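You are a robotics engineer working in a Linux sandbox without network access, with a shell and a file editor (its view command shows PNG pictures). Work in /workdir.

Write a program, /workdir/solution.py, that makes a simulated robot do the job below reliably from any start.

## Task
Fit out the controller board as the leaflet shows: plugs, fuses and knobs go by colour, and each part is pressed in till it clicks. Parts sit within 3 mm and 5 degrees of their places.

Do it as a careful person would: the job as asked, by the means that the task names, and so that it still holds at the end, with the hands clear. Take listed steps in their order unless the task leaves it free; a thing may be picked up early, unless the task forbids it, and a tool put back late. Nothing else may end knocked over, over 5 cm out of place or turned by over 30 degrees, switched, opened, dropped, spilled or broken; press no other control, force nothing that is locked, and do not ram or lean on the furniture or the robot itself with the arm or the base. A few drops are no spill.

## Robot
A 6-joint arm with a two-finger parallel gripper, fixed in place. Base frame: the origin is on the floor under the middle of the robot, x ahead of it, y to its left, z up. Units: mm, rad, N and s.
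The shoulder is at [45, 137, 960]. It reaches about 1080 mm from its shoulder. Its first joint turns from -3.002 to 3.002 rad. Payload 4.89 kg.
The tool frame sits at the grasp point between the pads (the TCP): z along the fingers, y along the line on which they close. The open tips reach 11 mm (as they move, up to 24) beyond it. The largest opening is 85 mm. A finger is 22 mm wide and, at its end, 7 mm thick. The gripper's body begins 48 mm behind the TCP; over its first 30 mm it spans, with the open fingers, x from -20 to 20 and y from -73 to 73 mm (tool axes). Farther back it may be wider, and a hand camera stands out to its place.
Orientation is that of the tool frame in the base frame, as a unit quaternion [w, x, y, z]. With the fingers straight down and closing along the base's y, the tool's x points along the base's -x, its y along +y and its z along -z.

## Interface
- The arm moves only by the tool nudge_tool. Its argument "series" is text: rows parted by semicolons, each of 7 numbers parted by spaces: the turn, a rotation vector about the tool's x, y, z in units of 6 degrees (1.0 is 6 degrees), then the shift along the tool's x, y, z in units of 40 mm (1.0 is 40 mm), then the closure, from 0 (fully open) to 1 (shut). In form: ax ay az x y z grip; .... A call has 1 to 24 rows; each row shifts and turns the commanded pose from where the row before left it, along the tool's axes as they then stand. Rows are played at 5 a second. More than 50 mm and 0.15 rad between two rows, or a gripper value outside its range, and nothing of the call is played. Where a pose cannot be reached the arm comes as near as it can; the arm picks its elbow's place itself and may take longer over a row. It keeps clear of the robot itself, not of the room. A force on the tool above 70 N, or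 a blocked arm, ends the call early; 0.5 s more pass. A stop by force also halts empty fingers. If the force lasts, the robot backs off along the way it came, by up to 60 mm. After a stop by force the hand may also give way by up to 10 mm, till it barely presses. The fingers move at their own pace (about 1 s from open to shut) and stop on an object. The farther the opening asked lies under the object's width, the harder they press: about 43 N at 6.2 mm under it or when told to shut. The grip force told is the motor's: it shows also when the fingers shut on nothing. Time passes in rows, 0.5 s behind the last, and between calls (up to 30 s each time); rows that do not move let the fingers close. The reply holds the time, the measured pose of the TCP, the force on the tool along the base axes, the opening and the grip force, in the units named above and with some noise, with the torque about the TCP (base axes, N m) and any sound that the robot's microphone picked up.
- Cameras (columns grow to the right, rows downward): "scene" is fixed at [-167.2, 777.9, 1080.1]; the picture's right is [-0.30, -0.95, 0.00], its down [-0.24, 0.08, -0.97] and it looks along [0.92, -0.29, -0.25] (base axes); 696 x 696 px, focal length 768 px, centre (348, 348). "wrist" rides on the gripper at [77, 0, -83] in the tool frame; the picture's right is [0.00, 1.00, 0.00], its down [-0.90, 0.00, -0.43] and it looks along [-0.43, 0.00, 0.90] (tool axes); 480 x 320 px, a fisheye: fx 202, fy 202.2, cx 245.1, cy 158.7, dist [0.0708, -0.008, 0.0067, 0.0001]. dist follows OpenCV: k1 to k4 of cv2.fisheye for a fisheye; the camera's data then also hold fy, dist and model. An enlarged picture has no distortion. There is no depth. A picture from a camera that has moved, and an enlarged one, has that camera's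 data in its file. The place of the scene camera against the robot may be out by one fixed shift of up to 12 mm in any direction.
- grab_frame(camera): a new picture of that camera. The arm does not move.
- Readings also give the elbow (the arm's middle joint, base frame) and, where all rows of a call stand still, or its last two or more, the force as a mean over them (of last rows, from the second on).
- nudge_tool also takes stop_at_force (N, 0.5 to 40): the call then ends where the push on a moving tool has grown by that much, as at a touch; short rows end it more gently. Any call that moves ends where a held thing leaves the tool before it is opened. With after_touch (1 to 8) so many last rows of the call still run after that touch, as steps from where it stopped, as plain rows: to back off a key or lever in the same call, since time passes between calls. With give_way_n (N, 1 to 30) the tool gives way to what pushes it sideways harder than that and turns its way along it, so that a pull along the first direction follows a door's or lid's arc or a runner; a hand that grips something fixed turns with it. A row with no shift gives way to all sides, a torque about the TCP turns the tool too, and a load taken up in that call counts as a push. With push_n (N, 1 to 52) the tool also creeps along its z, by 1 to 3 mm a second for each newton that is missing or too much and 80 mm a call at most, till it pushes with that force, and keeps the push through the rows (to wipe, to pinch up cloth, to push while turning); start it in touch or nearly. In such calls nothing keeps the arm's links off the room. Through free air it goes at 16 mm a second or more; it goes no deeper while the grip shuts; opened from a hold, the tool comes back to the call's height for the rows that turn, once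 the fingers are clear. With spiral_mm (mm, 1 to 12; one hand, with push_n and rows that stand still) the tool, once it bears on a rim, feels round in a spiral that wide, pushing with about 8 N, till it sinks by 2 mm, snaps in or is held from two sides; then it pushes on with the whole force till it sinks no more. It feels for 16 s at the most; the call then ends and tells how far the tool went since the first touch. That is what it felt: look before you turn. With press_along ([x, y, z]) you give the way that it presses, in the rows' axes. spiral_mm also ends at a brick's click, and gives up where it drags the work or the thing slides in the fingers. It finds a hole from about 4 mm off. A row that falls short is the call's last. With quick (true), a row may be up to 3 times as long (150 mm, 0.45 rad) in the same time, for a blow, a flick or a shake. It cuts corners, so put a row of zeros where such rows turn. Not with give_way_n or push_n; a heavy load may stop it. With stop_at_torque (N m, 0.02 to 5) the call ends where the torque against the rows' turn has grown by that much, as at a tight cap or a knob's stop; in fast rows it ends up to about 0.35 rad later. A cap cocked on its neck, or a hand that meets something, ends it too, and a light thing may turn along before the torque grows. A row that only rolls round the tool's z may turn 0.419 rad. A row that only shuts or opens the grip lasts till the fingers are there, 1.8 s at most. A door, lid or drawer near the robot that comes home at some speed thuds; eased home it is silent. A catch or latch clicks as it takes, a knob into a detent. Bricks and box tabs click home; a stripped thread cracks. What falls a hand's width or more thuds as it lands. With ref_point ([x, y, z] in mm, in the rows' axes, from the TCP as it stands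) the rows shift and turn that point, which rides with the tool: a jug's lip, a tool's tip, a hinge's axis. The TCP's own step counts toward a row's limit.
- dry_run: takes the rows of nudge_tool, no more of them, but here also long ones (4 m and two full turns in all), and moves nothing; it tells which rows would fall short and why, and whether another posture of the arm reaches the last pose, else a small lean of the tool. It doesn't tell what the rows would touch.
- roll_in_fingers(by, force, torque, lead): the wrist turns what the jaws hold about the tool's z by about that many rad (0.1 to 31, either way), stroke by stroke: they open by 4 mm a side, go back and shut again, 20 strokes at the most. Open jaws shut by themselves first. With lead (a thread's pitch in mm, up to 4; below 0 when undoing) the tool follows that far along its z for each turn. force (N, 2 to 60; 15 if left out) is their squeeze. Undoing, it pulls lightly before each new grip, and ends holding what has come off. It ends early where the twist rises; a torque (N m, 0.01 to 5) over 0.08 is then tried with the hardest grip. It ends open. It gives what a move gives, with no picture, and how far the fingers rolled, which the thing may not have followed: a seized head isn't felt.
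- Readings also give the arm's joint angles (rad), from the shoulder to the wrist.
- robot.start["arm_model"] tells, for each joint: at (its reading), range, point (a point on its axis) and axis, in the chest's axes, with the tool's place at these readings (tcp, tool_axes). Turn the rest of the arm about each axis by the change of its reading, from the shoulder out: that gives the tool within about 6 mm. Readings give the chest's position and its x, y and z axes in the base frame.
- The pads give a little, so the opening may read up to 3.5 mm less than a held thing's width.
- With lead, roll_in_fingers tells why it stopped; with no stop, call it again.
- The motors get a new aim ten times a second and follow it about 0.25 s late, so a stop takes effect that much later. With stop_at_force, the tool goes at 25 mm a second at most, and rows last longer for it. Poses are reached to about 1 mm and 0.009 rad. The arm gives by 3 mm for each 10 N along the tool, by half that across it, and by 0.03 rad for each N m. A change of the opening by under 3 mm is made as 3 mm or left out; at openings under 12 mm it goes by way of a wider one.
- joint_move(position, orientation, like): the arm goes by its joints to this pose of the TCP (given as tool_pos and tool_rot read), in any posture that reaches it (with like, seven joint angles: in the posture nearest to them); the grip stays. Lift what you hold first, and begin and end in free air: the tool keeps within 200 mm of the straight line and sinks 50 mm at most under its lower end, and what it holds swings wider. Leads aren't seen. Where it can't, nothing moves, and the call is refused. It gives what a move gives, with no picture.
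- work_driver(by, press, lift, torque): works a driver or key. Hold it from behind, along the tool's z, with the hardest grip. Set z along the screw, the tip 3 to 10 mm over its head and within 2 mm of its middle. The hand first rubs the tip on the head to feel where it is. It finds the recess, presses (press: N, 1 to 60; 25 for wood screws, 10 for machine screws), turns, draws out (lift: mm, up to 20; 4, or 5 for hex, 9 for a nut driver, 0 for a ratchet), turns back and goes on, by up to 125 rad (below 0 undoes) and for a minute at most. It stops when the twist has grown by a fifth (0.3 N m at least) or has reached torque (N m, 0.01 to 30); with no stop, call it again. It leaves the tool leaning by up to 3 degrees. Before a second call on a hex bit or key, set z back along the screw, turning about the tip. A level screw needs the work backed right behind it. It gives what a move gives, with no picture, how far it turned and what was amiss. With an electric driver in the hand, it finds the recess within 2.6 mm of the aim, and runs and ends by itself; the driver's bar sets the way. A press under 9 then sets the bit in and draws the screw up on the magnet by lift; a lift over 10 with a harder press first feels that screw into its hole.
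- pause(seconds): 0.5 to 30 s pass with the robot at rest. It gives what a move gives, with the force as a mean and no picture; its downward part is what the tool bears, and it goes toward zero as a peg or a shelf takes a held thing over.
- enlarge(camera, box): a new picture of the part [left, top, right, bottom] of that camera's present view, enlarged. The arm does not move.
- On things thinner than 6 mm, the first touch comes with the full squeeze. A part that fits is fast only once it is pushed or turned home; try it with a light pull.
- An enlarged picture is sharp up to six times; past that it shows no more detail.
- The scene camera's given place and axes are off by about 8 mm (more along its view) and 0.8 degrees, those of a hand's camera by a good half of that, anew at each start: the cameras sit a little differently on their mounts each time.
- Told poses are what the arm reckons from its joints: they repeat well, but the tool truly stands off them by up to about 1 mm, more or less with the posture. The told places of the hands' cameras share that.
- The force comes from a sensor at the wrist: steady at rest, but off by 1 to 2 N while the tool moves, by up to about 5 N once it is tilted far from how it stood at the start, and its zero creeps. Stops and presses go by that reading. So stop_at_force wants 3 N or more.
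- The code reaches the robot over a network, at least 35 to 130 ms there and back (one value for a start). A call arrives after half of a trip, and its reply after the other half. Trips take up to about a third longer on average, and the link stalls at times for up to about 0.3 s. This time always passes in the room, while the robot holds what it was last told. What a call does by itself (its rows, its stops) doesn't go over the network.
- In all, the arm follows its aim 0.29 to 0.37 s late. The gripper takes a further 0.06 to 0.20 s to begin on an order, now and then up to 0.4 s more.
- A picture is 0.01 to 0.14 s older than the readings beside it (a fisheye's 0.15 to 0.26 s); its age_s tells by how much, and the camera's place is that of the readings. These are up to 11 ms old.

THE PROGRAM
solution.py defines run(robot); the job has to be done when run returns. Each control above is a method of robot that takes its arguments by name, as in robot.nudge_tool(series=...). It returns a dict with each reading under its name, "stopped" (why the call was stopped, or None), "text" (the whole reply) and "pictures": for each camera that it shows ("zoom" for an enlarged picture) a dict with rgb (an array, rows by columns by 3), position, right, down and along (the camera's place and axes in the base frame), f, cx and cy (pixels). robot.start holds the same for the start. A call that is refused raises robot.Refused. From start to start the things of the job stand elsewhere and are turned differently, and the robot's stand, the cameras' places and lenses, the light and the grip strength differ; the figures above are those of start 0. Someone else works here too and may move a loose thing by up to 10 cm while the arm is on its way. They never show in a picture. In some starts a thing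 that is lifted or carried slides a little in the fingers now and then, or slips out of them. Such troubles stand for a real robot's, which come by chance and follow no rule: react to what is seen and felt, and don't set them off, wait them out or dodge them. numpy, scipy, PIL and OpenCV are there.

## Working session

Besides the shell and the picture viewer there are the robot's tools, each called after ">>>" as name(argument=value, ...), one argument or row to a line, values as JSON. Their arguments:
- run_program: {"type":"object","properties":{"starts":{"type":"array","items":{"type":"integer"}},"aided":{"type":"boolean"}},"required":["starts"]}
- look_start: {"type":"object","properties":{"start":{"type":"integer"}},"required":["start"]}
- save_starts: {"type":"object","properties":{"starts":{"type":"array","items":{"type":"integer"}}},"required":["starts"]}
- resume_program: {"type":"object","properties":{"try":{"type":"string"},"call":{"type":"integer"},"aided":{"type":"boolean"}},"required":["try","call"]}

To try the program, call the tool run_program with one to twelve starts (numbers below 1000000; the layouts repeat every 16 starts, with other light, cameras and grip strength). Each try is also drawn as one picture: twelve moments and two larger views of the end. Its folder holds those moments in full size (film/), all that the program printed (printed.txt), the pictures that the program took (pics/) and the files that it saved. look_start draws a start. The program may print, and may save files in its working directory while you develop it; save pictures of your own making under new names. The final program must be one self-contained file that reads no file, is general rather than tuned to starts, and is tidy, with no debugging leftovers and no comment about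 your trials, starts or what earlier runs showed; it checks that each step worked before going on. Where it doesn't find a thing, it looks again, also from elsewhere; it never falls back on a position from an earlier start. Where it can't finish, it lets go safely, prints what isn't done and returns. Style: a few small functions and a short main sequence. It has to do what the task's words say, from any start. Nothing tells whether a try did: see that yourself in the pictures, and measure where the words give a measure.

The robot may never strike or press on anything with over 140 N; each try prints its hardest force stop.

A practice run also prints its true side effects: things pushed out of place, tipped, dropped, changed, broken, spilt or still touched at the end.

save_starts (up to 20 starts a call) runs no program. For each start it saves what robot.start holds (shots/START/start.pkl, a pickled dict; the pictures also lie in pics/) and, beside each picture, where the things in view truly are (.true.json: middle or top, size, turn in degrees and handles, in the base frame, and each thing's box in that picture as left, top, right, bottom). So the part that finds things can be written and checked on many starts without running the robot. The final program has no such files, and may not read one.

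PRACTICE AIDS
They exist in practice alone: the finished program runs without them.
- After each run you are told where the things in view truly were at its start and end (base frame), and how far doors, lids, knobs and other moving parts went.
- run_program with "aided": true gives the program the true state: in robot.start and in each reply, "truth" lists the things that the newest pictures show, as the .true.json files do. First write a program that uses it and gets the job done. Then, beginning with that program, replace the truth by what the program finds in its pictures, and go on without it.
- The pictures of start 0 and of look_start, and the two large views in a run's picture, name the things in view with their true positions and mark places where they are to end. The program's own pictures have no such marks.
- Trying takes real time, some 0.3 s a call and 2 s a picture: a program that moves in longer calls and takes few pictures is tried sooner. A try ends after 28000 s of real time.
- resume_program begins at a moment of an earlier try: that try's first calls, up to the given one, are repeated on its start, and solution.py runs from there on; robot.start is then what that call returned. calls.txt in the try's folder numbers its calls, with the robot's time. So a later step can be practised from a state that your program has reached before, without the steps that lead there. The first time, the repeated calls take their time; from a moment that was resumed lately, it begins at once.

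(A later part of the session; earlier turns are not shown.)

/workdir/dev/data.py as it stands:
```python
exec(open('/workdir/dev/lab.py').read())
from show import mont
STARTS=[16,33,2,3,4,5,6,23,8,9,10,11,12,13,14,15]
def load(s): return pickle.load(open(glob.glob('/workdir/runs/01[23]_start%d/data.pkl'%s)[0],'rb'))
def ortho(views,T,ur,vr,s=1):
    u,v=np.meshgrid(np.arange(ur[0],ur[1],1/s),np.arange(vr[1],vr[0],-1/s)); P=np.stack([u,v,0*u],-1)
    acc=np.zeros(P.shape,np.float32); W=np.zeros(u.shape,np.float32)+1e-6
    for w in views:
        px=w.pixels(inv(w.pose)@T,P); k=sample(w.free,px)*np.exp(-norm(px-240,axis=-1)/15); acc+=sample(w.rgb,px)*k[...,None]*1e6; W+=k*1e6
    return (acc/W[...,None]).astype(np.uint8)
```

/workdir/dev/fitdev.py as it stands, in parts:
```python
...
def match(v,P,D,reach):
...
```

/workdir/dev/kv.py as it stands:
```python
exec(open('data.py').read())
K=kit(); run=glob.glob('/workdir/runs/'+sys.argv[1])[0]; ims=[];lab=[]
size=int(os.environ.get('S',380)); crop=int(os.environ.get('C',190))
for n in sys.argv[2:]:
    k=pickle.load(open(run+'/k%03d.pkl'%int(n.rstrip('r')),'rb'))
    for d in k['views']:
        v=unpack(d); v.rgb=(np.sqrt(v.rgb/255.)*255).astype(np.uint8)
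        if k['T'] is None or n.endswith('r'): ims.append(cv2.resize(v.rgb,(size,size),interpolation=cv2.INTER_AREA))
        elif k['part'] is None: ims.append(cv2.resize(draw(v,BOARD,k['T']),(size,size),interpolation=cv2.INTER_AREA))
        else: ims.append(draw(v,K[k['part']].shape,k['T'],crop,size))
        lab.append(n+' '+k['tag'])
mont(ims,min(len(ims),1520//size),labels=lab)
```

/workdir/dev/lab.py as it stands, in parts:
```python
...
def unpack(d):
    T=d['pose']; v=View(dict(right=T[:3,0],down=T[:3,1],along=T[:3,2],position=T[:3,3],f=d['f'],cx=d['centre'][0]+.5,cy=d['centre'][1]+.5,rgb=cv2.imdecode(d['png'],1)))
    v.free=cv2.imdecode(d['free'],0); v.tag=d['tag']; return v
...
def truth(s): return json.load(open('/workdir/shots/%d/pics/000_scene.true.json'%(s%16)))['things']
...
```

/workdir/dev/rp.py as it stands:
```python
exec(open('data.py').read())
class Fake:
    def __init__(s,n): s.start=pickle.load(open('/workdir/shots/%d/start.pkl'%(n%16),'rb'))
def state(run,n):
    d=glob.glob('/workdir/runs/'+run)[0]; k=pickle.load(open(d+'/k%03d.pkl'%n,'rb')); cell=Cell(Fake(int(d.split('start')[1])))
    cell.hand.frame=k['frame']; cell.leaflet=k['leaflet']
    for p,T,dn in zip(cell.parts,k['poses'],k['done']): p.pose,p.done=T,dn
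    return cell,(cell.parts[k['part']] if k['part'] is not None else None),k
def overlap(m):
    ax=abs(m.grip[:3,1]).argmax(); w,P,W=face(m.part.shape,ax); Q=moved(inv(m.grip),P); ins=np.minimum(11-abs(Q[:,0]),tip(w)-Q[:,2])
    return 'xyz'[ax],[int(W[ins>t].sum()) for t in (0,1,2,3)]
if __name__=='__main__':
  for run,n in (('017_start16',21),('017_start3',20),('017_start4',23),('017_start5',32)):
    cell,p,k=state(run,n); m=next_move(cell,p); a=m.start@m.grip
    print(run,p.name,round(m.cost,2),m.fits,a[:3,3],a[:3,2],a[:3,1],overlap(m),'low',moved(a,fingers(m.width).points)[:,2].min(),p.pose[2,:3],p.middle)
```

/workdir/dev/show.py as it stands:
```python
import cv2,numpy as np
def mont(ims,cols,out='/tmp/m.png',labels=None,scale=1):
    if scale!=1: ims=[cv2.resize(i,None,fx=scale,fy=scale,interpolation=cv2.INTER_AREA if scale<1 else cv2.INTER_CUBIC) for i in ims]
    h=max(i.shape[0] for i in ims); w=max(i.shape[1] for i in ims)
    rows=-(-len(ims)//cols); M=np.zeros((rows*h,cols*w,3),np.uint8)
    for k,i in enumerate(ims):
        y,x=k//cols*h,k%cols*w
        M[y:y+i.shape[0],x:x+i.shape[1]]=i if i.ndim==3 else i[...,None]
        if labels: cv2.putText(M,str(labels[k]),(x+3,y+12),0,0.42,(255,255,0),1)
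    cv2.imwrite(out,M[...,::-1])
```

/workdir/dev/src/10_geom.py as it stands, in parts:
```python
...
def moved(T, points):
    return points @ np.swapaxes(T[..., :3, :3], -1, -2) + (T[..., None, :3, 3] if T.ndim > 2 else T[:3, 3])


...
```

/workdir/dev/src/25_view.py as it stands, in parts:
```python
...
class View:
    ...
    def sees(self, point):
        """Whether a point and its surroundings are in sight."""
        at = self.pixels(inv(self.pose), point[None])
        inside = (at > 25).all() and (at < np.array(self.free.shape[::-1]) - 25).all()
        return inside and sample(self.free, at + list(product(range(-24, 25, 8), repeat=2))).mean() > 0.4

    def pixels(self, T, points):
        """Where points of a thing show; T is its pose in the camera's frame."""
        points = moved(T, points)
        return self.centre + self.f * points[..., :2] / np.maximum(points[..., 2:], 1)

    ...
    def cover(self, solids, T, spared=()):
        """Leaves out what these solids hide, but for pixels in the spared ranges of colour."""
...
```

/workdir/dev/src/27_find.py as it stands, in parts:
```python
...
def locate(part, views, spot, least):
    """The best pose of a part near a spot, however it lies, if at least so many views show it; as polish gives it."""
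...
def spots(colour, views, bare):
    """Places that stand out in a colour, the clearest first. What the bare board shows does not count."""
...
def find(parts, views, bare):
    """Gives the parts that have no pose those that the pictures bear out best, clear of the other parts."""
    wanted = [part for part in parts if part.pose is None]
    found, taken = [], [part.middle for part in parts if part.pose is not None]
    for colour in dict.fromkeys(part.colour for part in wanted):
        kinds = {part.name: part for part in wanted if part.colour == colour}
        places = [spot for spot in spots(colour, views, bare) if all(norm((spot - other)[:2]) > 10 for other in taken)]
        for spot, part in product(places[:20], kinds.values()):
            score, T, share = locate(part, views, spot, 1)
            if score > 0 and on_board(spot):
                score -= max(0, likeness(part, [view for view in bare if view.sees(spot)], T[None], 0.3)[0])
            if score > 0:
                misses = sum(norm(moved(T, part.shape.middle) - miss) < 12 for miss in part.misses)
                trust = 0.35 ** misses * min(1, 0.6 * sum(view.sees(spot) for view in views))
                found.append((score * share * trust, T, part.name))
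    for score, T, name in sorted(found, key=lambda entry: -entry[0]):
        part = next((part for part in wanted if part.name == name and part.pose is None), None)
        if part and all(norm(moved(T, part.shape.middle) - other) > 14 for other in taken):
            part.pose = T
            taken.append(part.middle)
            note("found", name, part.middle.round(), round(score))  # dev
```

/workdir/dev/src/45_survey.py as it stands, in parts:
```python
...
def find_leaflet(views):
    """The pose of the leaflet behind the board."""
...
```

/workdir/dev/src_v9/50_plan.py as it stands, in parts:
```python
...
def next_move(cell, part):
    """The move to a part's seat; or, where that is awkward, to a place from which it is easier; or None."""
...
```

View /tmp/m.png

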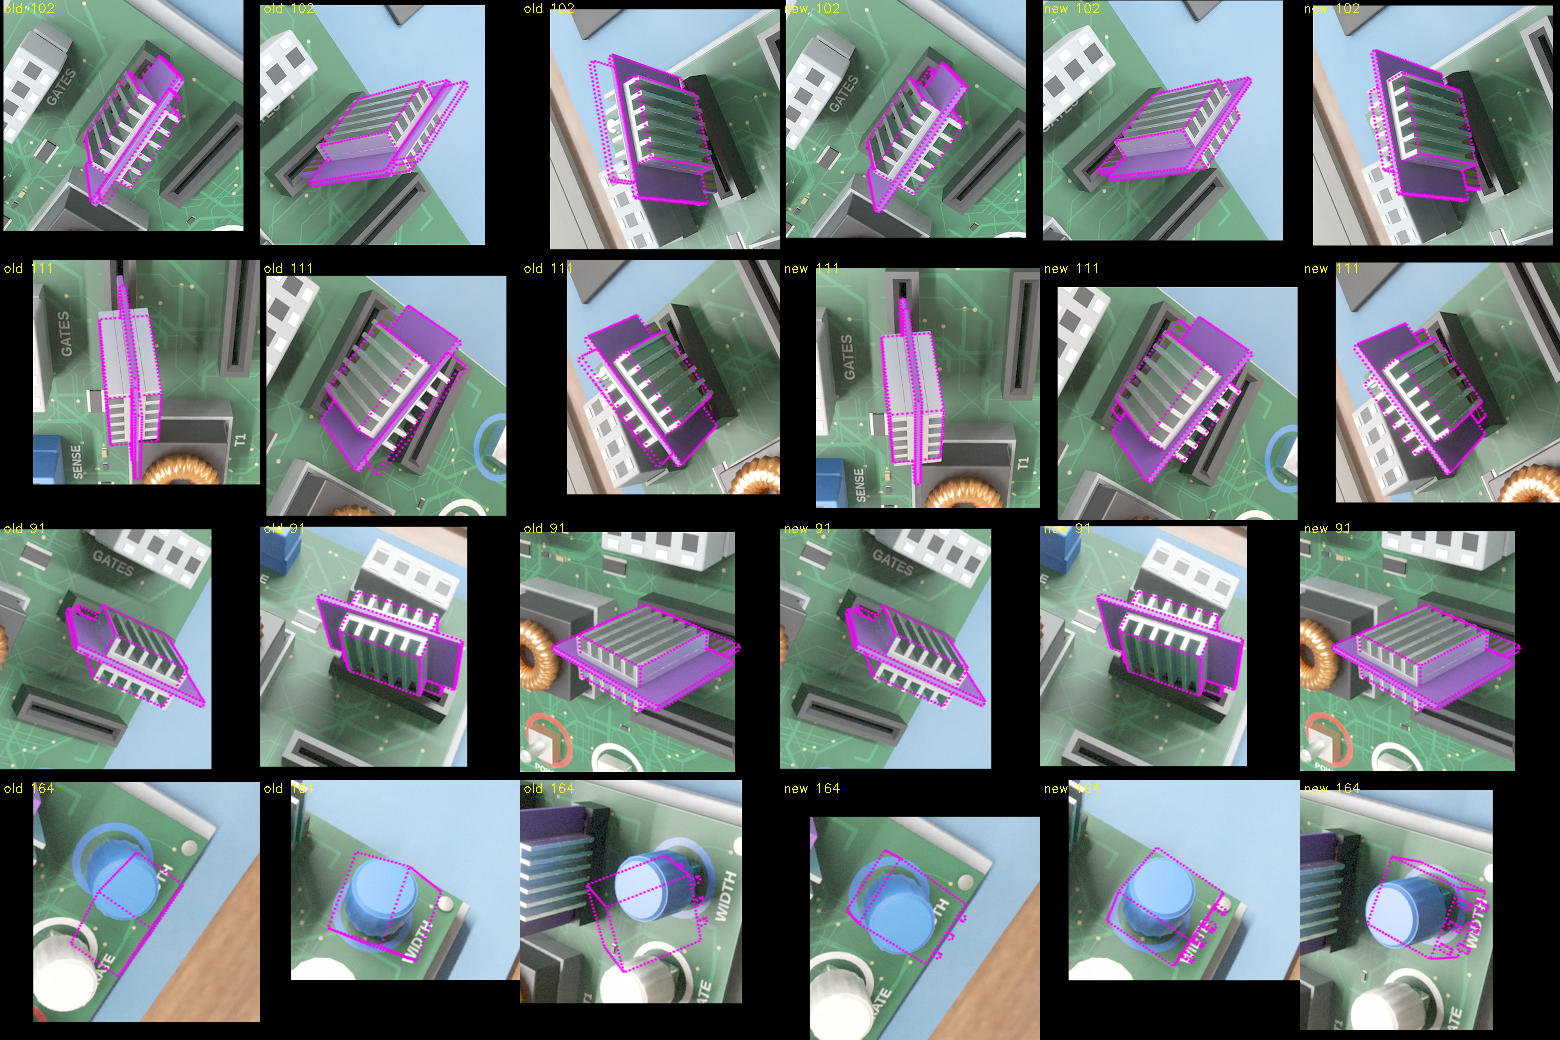

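```bash
cd /workdir/dev; export OMP_NUM_THREADS=1 OPENBLAS_NUM_THREADS=1; cat t_first.py; grep -n -E "found|inspect [a-z]|move |TROUBLE|gripped|before|shove|keep|raised at" ../runs/026_start253/log.txt | grep -B8 -A12 "TROUBLE" | cut -c1-200; grep -B6 "raised at take" ../runs/026_start253/log.txt | cut -c1-200
```

```text
exec(open('data.py').read())
runs=sorted(glob.glob('/workdir/runs/025_*'))+sorted(glob.glob('/workdir/runs/024_start2*'))
FOUND=[]
def note(*a):
    if a[0]=='found': FOUND.append(a)
for run in runs[int(sys.argv[1])::2]:
    s=int(run.split('start')[1]); k=pickle.load(open(run+'/k001.pkl','rb')); V=[unpack(d) for d in k['views']]
    leaf=find_leaflet(V)
    for v in V: v.cover(LEAFLET.solids,leaf)
    P=kit(); FOUND.clear(); t=time.time(); find(P,V,V)
    T=[(x['name'],moved(inv(k['frame']),np.array(x.get('centre',x.get('middle')),float))) for x in truth(s) if 'middle' in x or 'centre' in x]
    bad=[]
    for p in P:
        if p.pose is None: bad.append(p.name+' none'); continue
        key=p.kind.__name__
        d=min(norm(c-p.middle) for n,c in T if key in n and (p.colour in n or key=='transformer'))
        if d>5: bad.append('%s off %.0f at %s'%(p.name,d,p.middle.round()))
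    print(s,'%.0fs'%(time.time()-t),'min score',min(f[3] for f in FOUND),'T',[f[3] for f in FOUND if 'transf' in f[1]],bad,flush=True)
446: 800.7       keep 57 board
458: 819.5       keep 58 height
463: 830.8 inspect red fuse [-251. -117.    2.] 842 0.86 [-0.6  -1.52 -1.02 -0.21  0.02 -0.03]
464: 830.8       keep 59 inspect
465: 830.8 move red fuse (2.13, False, 19, array([-184., -138.,    4.]), [0, 0], 0.0)
468: 844.1 before 0.83 [ 0.07 -0.08  0.13]
469: 844.1       keep 60 before
472: 848.0    raised at take < handle < advance < fit < run
473: 848.0 TROUBLE red fuse something is in the fingers' way
483: 866.2       keep 61 survey
494: 884.5       keep 62 inspect0
495: 884.5 inspect red fuse [-252. -118.    3.] 703 0.8 [-0.11  0.05 -0.32  0.   -0.01 -0.  ]
496: 884.5       keep 63 inspect
497: 884.5 move red fuse (2.16, False, 19, array([-186., -138.,    4.]), [1, 0], 0.0)
500: 898.7 before 0.85 [ 0.24 -0.01  0.04]
501: 898.7       keep 64 before
504: 902.4    raised at take < handle < advance < fit < run
505: 902.4 TROUBLE red fuse something is in the fingers' way
515: 920.3       keep 65 survey
525: 935.4       keep 66 inspect0
526: 935.4 inspect red fuse [-252. -118.    3.] 732 0.79 [ 0.08  0.02  0.23 -0.    0.01 -0.01]
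527: 935.4       keep 67 inspect
528: 935.4 move red fuse (2.18, False, 19, array([-184., -138.,    4.]), [1, 0], 0.0)
531: 947.5 before 0.81 [ 0.06 -0.09  0.15]
532: 947.5       keep 68 before
535: 951.5    raised at take < handle < advance < fit < run
536: 951.5 TROUBLE red fuse something is in the fingers' way
546: 969.5       keep 69 survey
557: 984.6       keep 70 inspect0
558: 984.6 inspect red fuse [-252. -118.    3.] 841 0.84 [-0.02 -0.09 -0.09  0.01  0.    0.  ]
559: 984.6       keep 71 inspect
560: 984.6 move red fuse (2.23, False, 19, array([-186., -138.,    4.]), [1, 0], 0.0)
563: 998.8 shove [-228.27 -111.78   24.36] [-57.96 -15.53   0.  ]
574:1025.7       keep 72 inspect0
575:1025.7 inspect red fuse [-310. -133.    3.] 831 0.87 [ 0.87  0.42  4.65 -0.01 -0.27  0.  ]
576:1025.7       keep 73 inspect
577:1025.7 move red fuse (1.17, False, 19, array([140., -64.,  10.]), [1, 0], -0.0)
580:1035.8 before 0.95 [0.04 0.28 0.06]
581:1035.8       keep 74 before
 840.1       . 1  [-261.08 -153.76   75.66] F [ 2.62 -1.34  3.3 ] w 25.9  
 844.1       . 16  [-259.82 -122.65   53.06] F [ 0.14 -0.85  0.5 ] w 25.9  
 844.1 before 0.83 [ 0.07 -0.08  0.13]
 844.1       keep 60 before
 846.2       . 6 {'stop_at_force': 6} [-259.54 -122.65   36.16] F [ 0.35 -0.49  0.9 ] w 25.9  
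 848.0       . 7 {'stop_at_force': 5} [-260.74 -123.42   28.06] F [ 0.57 -1.84  1.4 ] w 25.9 stopped in row 6: the force on the tool changed by as much as was aske 
 848.0    raised at take < handle < advance < fit < run
--
 893.7       . 1  [-299.56 -123.51   70.66] F [ 3.11 -1.7   3.  ] w 25.9  
 898.7       . 21  [-259.82 -122.79   52.96] F [ 0.78 -0.49  0.2 ] w 25.6  
 898.7 before 0.85 [ 0.24 -0.01  0.04]
 898.7       keep 64 before
 900.8       . 6 {'stop_at_force': 6} [-260.03 -122.86   36.26] F [ 0.14 -0.99  1.  ] w 25.6  
 902.4       . 7 {'stop_at_force': 5} [-260.1  -122.79   28.86] F [ 0.35 -0.78  0.7 ] w 25.9 stopped in row 5: the force on the tool changed by as much as was aske 
 902.4    raised at take < handle < advance < fit < run
--
 944.2       . 1  [-217.53 -134.22   76.66] F [0.92 0.5  1.4 ] w 25.6  
 947.5       . 13  [-261.09 -122.36   51.96] F [ 0.42 -0.85  1.7 ] w 25.6  
 947.5 before 0.81 [ 0.06 -0.09  0.15]
 947.5       keep 68 before
 949.6       . 6 {'stop_at_force': 6} [-259.96 -122.22   37.16] F [ 0.21 -0.35  1.1 ] w 25.6  
 951.5       . 8 {'stop_at_force': 5} [-259.96 -121.8    29.46] F [ 0.57 -0.28  1.9 ] w 25.6 stopped in row 7: the force on the tool changed by as much as was aske 
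 951.5    raised at take < handle < advance < fit < run
```

```bash
cd /workdir/dev; export OMP_NUM_THREADS=1 OPENBLAS_NUM_THREADS=1; S=380 C=230 python3 kv.py 026_start253 59 60; sed -i "s#^runs=.*#runs=sorted(glob.glob('/workdir/runs/02[56]_*'))+sorted(glob.glob('/workdir/runs/024_start2*'))#" t_first.py; (python3 t_first.py 0 > /tmp/f0.txt 2>&1 & python3 t_first.py 1 > /tmp/f1.txt 2>&1; wait); cat /tmp/f?.txt | sort -n
```

```text
Still running in the background as job /tmp/bash_jobs.1000/c450090e0500 (pid 9993).
```

View /tmp/m.png

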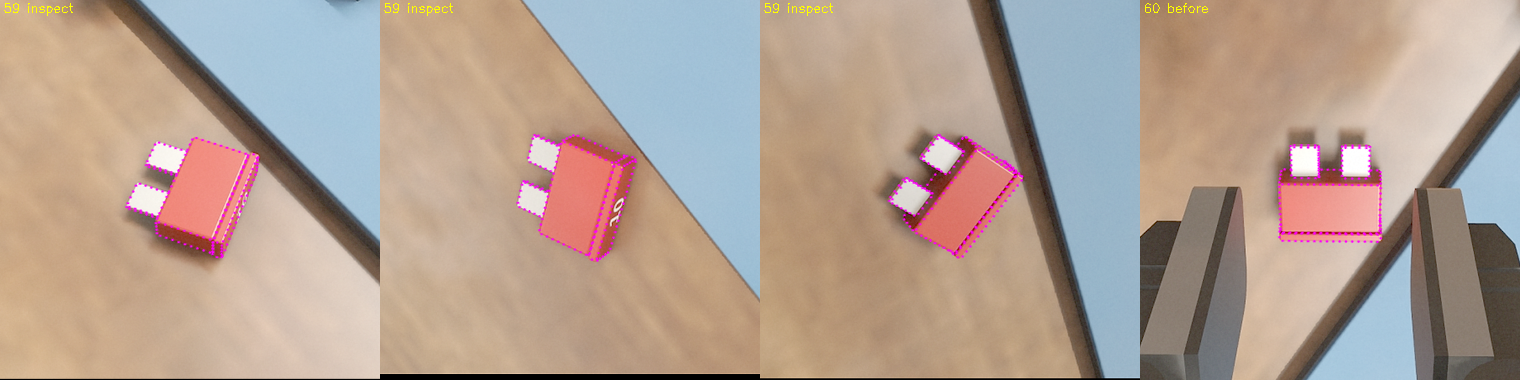

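```bash
cat /tmp/bash_jobs.1000/c450090e0500/stdout | tail -32; cd /workdir/dev; export OMP_NUM_THREADS=1 OPENBLAS_NUM_THREADS=1; cat > /tmp/pl.py <<'E'
exec(open('rp.py').read().split("if __name__")[0])
import re,random
random.seed(2); J=[]
for f in sorted(glob.glob('/workdir/runs/026_start*/log.txt')):
    L=open(f).read().split('\n')
    for i,l in enumerate(L):
        m=re.match(r'\s*[\d.]+ move (\w+ \w+) \(([\d.]+), (\w+)',l)
        if m: J.append((f.split('/')[3],int(L[i-1].split()[2]),m[1],float(m[2]),m[3],max(map(int,re.findall(r'\[(\d+), (\d+)\]',l)[-1]))))
J=[j for j in J if j[5]>=35 and random.random()<.6]
for run,n,name,cost,fits,lean in J[int(sys.argv[1])::2]:
    cell,p,k=state(run,n); p.pose=max(k['T']@p.looks,key=lambda T:(T*p.pose)[:3,:3].sum()); t=time.time()
    p.shifts=2*(fits=='True')
    m=next_move(cell,p); 
    print('same' if m and str(bool(m.fits))==fits and abs(m.cost-cost)<.15 else 'DIFF',run,n,name,cost,fits,lean,'->',m and (round(float(m.cost),2),bool(m.fits)),'%.1fs'%(time.time()-t),flush=True)
E
(timeout 500 python3 /tmp/pl.py 0 > /tmp/p0.txt 2>&1 & timeout 500 python3 /tmp/pl.py 1 > /tmp/p1.txt 2>&1; wait); cat /tmp/p?.txt | grep -c same;  cat /tmp/p?.txt | grep -v same
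```

```text
228 56s min score 356 T [481] []
229 55s min score 478 T [478] []
230 60s min score 383 T [383] ['white relay off 197 at [-100.  181.   16.]']
231 59s min score 409 T [631] []
232 52s min score 406 T [589] []
233 59s min score 461 T [634] []
234 60s min score 408 T [603] []
235 60s min score 362 T [701] []
236 76s min score 404 T [557] []
237 65s min score 289 T [488] []
238 54s min score 515 T [618] []
239 51s min score 483 T [508] []
240 60s min score 399 T [399] []
241 58s min score 408 T [720] ['white relay off 5 at [-301. -115.    9.]']
242 52s min score 391 T [626] []
243 63s min score 84 T [499] ['orange plug off 117 at [-331.   -9.   18.]']
244 70s min score 397 T [553] []
245 51s min score 437 T [757] []
246 57s min score 180 T [180] []
247 57s min score 533 T [624] []
248 57s min score 133 T [563] []
249 50s min score 409 T [672] []
250 49s min score 468 T [753] []
251 73s min score 412 T [417] []
252 50s min score 415 T [665] []
253 55s min score 372 T [727] []
254 52s min score 101 T [570] ['orange plug off 319 at [ -33. -185.   10.]']
255 51s min score 511 T [588] []
69
DIFF 026_start253 76 red fuse 2.15 True 55 -> (1.93, True) 0.2s
DIFF 026_start254 67 red fuse 1.99 True 59 -> (1.77, True) 0.2s
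DIFF 026_start250 64 red fuse 2.44 True 55 -> (2.25, True) 0.2s
```

```bash
cd /workdir/runs; grep -E "found|inspect white r" 024_start230/log.txt | cut -c1-120 | head -30; grep -E "found orange|inspect orange" 025_start243/log.txt 026_start254/log.txt | cut -c1-150; cd ../dev; export OMP_NUM_THREADS=1 OPENBLAS_NUM_THREADS=1; cat > /tmp/o.py <<'E'
exec(open('data.py').read())
ims=[];lab=[]
for run,key in (('026_start254','orange'),('025_start243','orange'),('024_start230','relay')):
    s=int(run.split('start')[1]); k=pickle.load(open('/workdir/runs/'+run+'/k001.pkl','rb')); V=[unpack(d) for d in k['views']]
    C=[moved(inv(k['frame']),np.array(x['centre'],float)) for x in truth(s) if key in x['name']]
    if key=='relay': C.append(np.array([-100,181,16.]))
    for c in C:
        for v in sorted([v for v in V if v.sees(c)],key=lambda v:norm(v.pixels(inv(v.pose),c[None])-v.centre))[:3 if key=='orange' else 1]:
            at=v.pixels(inv(v.pose),c[None])[0]; ims.append(cv2.resize(cv2.getRectSubPix(v.rgb,(120,120),tuple(map(float,at))),(300,300))); lab.append('%d %s'%(s,c.round()))
            print(s,c.round(),cv2.cvtColor(v.soft**2,cv2.COLOR_RGB2HSV)[int(at[1]),int(at[0])])
mont(ims,5,labels=lab)
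E
python3 /tmp/o.py
```

```text
  97.0 found purple card [307.  25.  13.] 1947
  97.0 found purple card [256. -34.  13.] 1604
  97.0 found white relay [-168.   -6.   18.] 1033
  97.0 found grey plug [-154.  105.    9.] 1020
  97.0 found white relay [-215. -117.    9.] 921
  97.0 found orange plug [-292.  148.    8.] 678
  97.0 found white relay [-272. -112.   13.] 678
  97.0 found red knob [305. -57.  15.] 652
  97.0 found blue plug [-191.   61.   18.] 548
  97.0 found green plug [-340.  161.    7.] 533
  97.0 found yellow fuse [-339.  -61.    3.] 523
  97.0 found blue knob [195. -24.  13.] 509
  97.0 found blue fuse [-159.  -94.    9.] 439
  97.0 found copper transformer [177.  55.  25.] 404
  97.0 found red fuse [-219.  -62.   18.] 394
  97.0 found white knob [ 171. -114.    9.] 295
 613.4 inspect white relay [-168.   -6.   18.] 1160 0.7 [ 0.39 -0.36  0.26  0.02 -0.   -0.01]
 654.6 found white relay [131. -69.  17.] 856
 677.6 inspect white relay [131. -69.  17.] 1137 0.72 [ 0.57 -1.07 -0.2  -0.01  0.    0.01]
 734.9 inspect white relay [-215. -117.    9.] 1113 0.71 [-0.39 -0.57  0.85 -0.02 -0.    0.01]
 783.3 inspect white relay [146. -68.  20.] 908 0.75 [ 0.25 -0.29 -0.14 -0.01  0.    3.13]
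 836.0 inspect white relay [-272. -112.   13.] 1089 0.73 [-0.87 -1.37 33.92  0.12  3.13  0.07]
 882.6 inspect white relay [146. -67.  20.] 753 0.69 [ 0.83  0.2   0.18 -0.01  0.01 -0.01]
1242.8 found red fuse [-184.  -83.   10.] 553
1315.4 found red fuse [-182. -110.    6.] 314
1889.7 found blue knob [177. -36.  15.] 234
025_start243/log.txt:  97.9 found orange plug [-236.   62.   18.] 349
025_start243/log.txt: 191.1 inspect orange plug [-236.   62.   18.] 638 0.81 [-0.19  0.1  -0.52 -0.   -0.01  0.  ]
026_start254/log.txt:  97.7 found orange plug [ -33. -185.   10.] 100
026_start254/log.txt: 234.2 inspect orange plug [ -33. -185.   10.] -999 0.29 [ 9.24 12.44 14.59  0.55  0.33 -1.82]
026_start254/log.txt: 311.4 found orange plug [-236.   62.   18.] 445
026_start254/log.txt: 336.3 inspect orange plug [-236.   62.   18.] 655 0.75 [ 0.18  0.22  0.07  0.01 -0.01 -0.  ]
254 [-235.   62.   17.] [30.44  0.49  0.54]
254 [-235.   62.   17.] [34.14  0.71  0.99]
254 [-235.   62.   17.] [56.65  0.18  0.99]
243 [-237.   61.   18.] [43.13  0.53  0.99]
243 [-237.   61.   18.] [35.18  0.6   0.79]
243 [-237.   61.   18.] [42.45  0.2   0.98]
230 [-272. -114.   11.] [49.59  0.04  0.95]
230 [-169.   -4.   17.] [21.19  0.01  0.98]
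230 [-215. -116.    8.] [17.26  0.01  0.99]
230 [-100.  181.   16.] [51.18  0.06  0.87]
```

View /tmp/m.png

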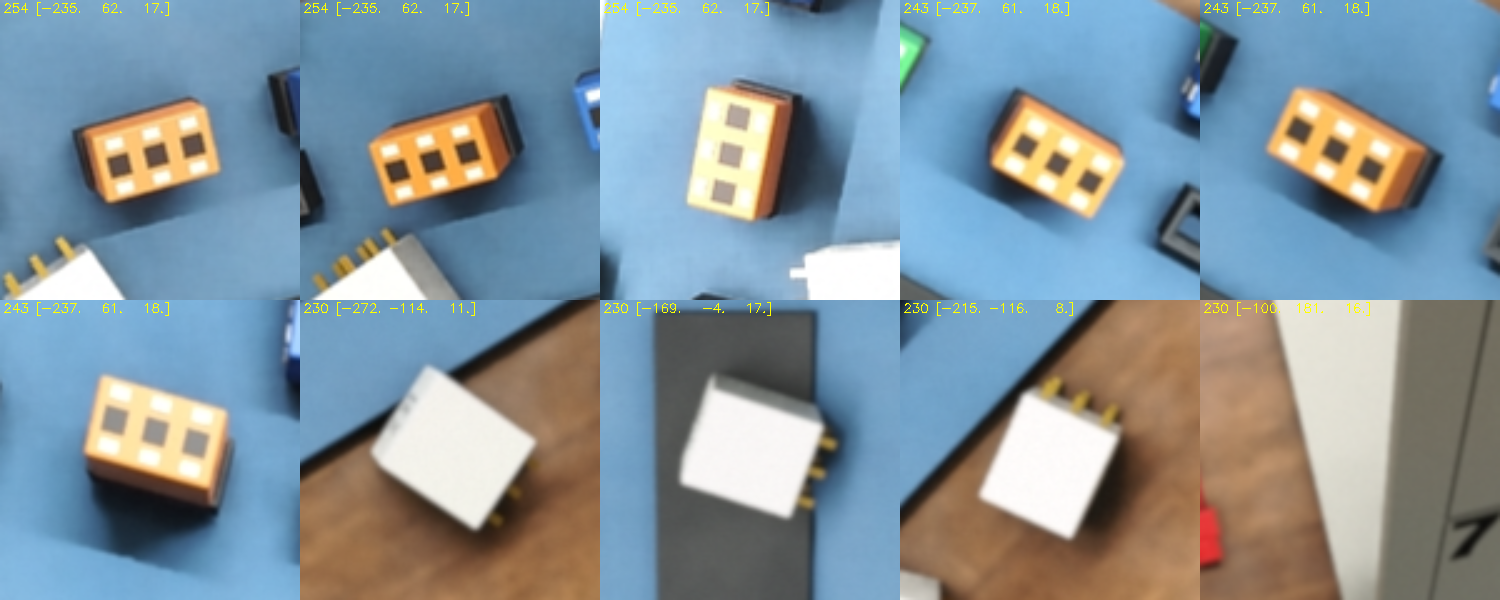

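```bash
cd /workdir/dev; export OMP_NUM_THREADS=1 OPENBLAS_NUM_THREADS=1; cat > /tmp/o2.py <<'E'
exec(open('data.py').read())
for run,idx,c in (('026_start254',1,(-236,62,18)),('025_start243',1,(-236,62,18)),('024_start230',5,(-272,-114,11)),('026_start246',4,(169,54,22)),('026_start248',None,None)):
    k=pickle.load(open('/workdir/runs/'+run+'/k001.pkl','rb')); V=[unpack(d) for d in k['views']]
    if idx is None: continue
    leaf=find_leaflet(V)
    for v in V: v.cover(LEAFLET.solids,leaf)
    p=kit()[idx]; S=spots(p.colour,V,V); d=norm(S[:,:2]-c[:2],axis=1); print(run,len(S),'rank',np.flatnonzero(d<16),S[d<16])
    for s in S[d<16]:
        print([(round(max(r[0],-999)),round(float(r[2]),2),round(float(norm(moved(r[1],p.shape.middle)-c)))) for r in (locate(p,V,s,1) for _ in range(6))],sum(v.sees(s) for v in V))
E
python3 /tmp/o2.py
```

```text
026_start254 30 rank [20] [[-234.   62.   14.]]
[(445, 0.94, 1), (444, 0.93, 0), (444, 0.94, 1), (445, 0.94, 1), (447, 0.93, 0), (445, 0.94, 1)] 4
025_start243 37 rank [26] [[-232.   62.   14.]]
[(407, 0.93, 0), (405, 0.93, 0), (408, 0.93, 0), (408, 0.93, 0), (404, 0.93, 0), (405, 0.93, 0)] 4
024_start230 47 rank [2] [[-272. -114.   14.]]
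[(1043, 0.85, 2), (1043, 0.85, 2), (1039, 0.85, 2), (1042, 0.85, 2), (1040, 0.85, 2), (1042, 0.85, 2)] 4
026_start246 3 rank [0] [[174.  54.  26.]]
[(235, 0.77, 8), (237, 0.43, 5), (242, 0.78, 8), (235, 0.78, 8), (243, 0.78, 8), (224, 0.77, 8)] 3
```

```bash
cd /workdir/dev; export OMP_NUM_THREADS=1 OPENBLAS_NUM_THREADS=1; cat > /tmp/o3.py <<'E'
exec(open('data.py').read())
k=pickle.load(open('/workdir/runs/024_start230/k001.pkl','rb')); V=[unpack(d) for d in k['views']]
leaf=find_leaflet(V); print(leaf[:3,3])
for v in V: v.cover(LEAFLET.solids,leaf)
p=kit()[5]; S=spots(p.colour,V,V); t=time.time()
for s in S:
    r=locate(p,V,s,1); print(s,round(max(r[0],-999)),round(float(r[2]),2),r[1] is not None and moved(r[1],p.shape.middle).round(),sum(v.sees(s) for v in V))
print(time.time()-t)
E
python3 /tmp/o3.py
```

```text
[101.92 118.95   0.  ]
[-168.   -4.   26.] 1192 0.87 [-168.   -6.   18.] 3
[-216. -118.   14.] 1102 0.84 [-215. -117.    9.] 2
[-272. -114.   14.] 1042 0.85 [-271. -116.   12.] 4
[306.  28.  14.] 788 0.62 [307.  28.  16.] 3
[ 170. -112.   14.] 400 0.46 [ 170. -110.   13.] 4
[-152.  108.   26.] 749 0.53 [-156.  107.   12.] 4
[254. -30.  14.] 616 0.55 [256. -33.  16.] 4
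[324. 236.  26.] 626 0.56 [330. 238.  14.] 1
[324. 152.  26.] 764 0.41 [326. 160.  14.] 1
[-102.  172.   14.] 724 0.39 [-100.  177.   14.] 2
[-356.  178.   14.] 276 0.17 [-352.  175.   13.] 4
[-412.  110.   26.] 555 0.44 [-417.  108.   17.] 3
[ 20. 104.  14.] -18 0.47 [ 30. 111.  14.] 3
[-334.  -32.   26.] 148 0.26 [-331.  -19.   14.] 3
[332.  78.  14.] 11 0.13 [332.  85.  10.] 3
[ -2. 104.  14.] 81 0.4 [  7. 115.  12.] 4
[136. 104.  14.] 30 0.54 [128. 115.  22.] 3
[100. 104.  14.] 30 0.52 [108. 115.  23.] 3
[224. 104.  14.] 41 0.52 [231. 109.  19.] 3
[330. 100.  26.] -79 0.12 [331.  97.  12.] 2
[-158.  248.   14.] -999 0.28 [-152.  257.   10.] 2
[176. 104.  14.] 79 0.5 [179. 109.  16.] 5
[-122.  244.   26.] 811 0.36 [-121.  248.   14.] 1
[-254.  240.   26.] 465 0.45 [-255.  245.   13.] 2
[-92. 104.  14.] -75 0.4 [-86. 115.  11.] 4
[-260.  102.   26.] -171 0.29 [-273.  109.   15.] 4
[-238.  102.   26.] -240 0.16 [-246.  109.   17.] 4
[-342.  -54.   14.] -97 0.36 [-339.  -61.   19.] 3
[292. 102.  14.] 137 0.52 [296. 109.  16.] 4
[-332.   66.   26.] -191 0.21 [-332.   79.   13.] 3
[-394.  -32.   14.] -49 0.09 [-385.  -24.   17.] 2
[-374.  228.   26.] 739 0.44 [-370.  239.   15.] 1
[-274.  158.   26.] -146 0.11 [-269.  159.   18.] 4
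[-170.  162.   26.] -131 0.09 [-162.  173.   15.] 4
[-316.  158.   14.] -122 0.16 [-321.  164.   23.] 4
[-374.   76.   26.] -347 0.05 [-364.   80.   19.] 3
[-310.  228.   26.] 101 0.31 [-304.  241.   19.] 2
[-280.  218.   26.] 237 0.24 [-268.  239.   13.] 2
[-344.  218.   14.] 135 0.28 [-349.  236.   20.] 3
[328. -38.  26.] -122 0.3 [333. -29.  15.] 3
[-430.  170.   14.] -204 0.03 [-422.  179.   15.] 2
[-408.  156.   26.] -202 0.03 [-401.  164.   20.] 2
[-420.   32.   14.] -337 0.06 [-440.   26.   30.] 2
[-202.  230.   26.] 302 0.29 [-205.  250.   14.] 2
[-152.  -98.   14.] -331 0.23 [-160.  -99.   22.] 5
[-430.  214.   26.] 36 0.23 [-435.  224.   13.] 2
[-226.  176.   26.] -251 0.03 [-216.  177.   24.] 4
24.784809112548828
```

```bash
cd /workdir/dev; export OMP_NUM_THREADS=1 OPENBLAS_NUM_THREADS=1; sed -i 's/places\[:20\]/places[:40]/' src/27_find.py; cat build.py; awk 'length>120 && !/# dev$/' src/*.py; cp -r src src_v10; python3 build.py; cp ../solution.py solution_v10.py; cd ..; wc solution.py; grep -nE "note\(|keep\(|trace\(|upset|unseat|meddle|label\(|CELL\b|# dev|open\(|pickle|time\." solution.py; python3 -m pyflakes solution.py 2>&1 | head; python3 - <<'E'
import ast,builtins
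src=open('/workdir/solution.py').read(); t=ast.parse(src)
defs={n.name for n in ast.walk(t) if isinstance(n,(ast.FunctionDef,ast.ClassDef))}|{n.id for n in ast.walk(t) if isinstance(n,ast.Name) and isinstance(n.ctx,ast.Store)}|{a.arg for n in ast.walk(t) if isinstance(n,ast.arguments) for a in n.args+n.kwonlyargs+[x for x in (n.vararg,n.kwarg) if x]}|{(a.asname or a.name) for n in ast.walk(t) if isinstance(n,(ast.Import,ast.ImportFrom)) for a in n.names}|{n.name for n in ast.walk(t) if isinstance(n,ast.ExceptHandler)}
used={n.id for n in ast.walk(t) if isinstance(n,ast.Name) and isinstance(n.ctx,ast.Load)}|{n.attr for n in ast.walk(t) if isinstance(n,ast.Attribute)}
loads={n.id for n in ast.walk(t) if isinstance(n,ast.Name) and isinstance(n.ctx,ast.Load)}
print('undefined',loads-defs-set(dir(builtins))); print('unused',defs-used)
exec(src); print('loads fine')
E
```

```text
import glob,re
out=[]
for f in sorted(glob.glob('/workdir/dev/src/*.py')):
    out.append(''.join(l for l in open(f) if not l.rstrip().endswith('# dev')).strip('\n'))
s='\n\n\n'.join(out)+'\n'
compile(s,'solution.py','exec')
open('/workdir/solution.py','w').write(s)
print(len(s.splitlines()),'lines; longest',max(map(len,s.splitlines())))
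1428 lines; longest 120
 1428  9610 73094 solution.py
443:def in_the_open(points):
454:    exposed = shape.exposed * in_the_open(points)
455:    skins = [(colour, skin.astype(np.float32), in_the_open(moved(poses, skin[:, :3]))) for colour, skin in shape.skins]
489:    shape = part.shape.with_edges(in_the_open(moved(T, part.shape.points)))
python3.13: No module named pyflakes
undefined set()
unused {'_', '__init__', None, 'run'}
loads fine
```

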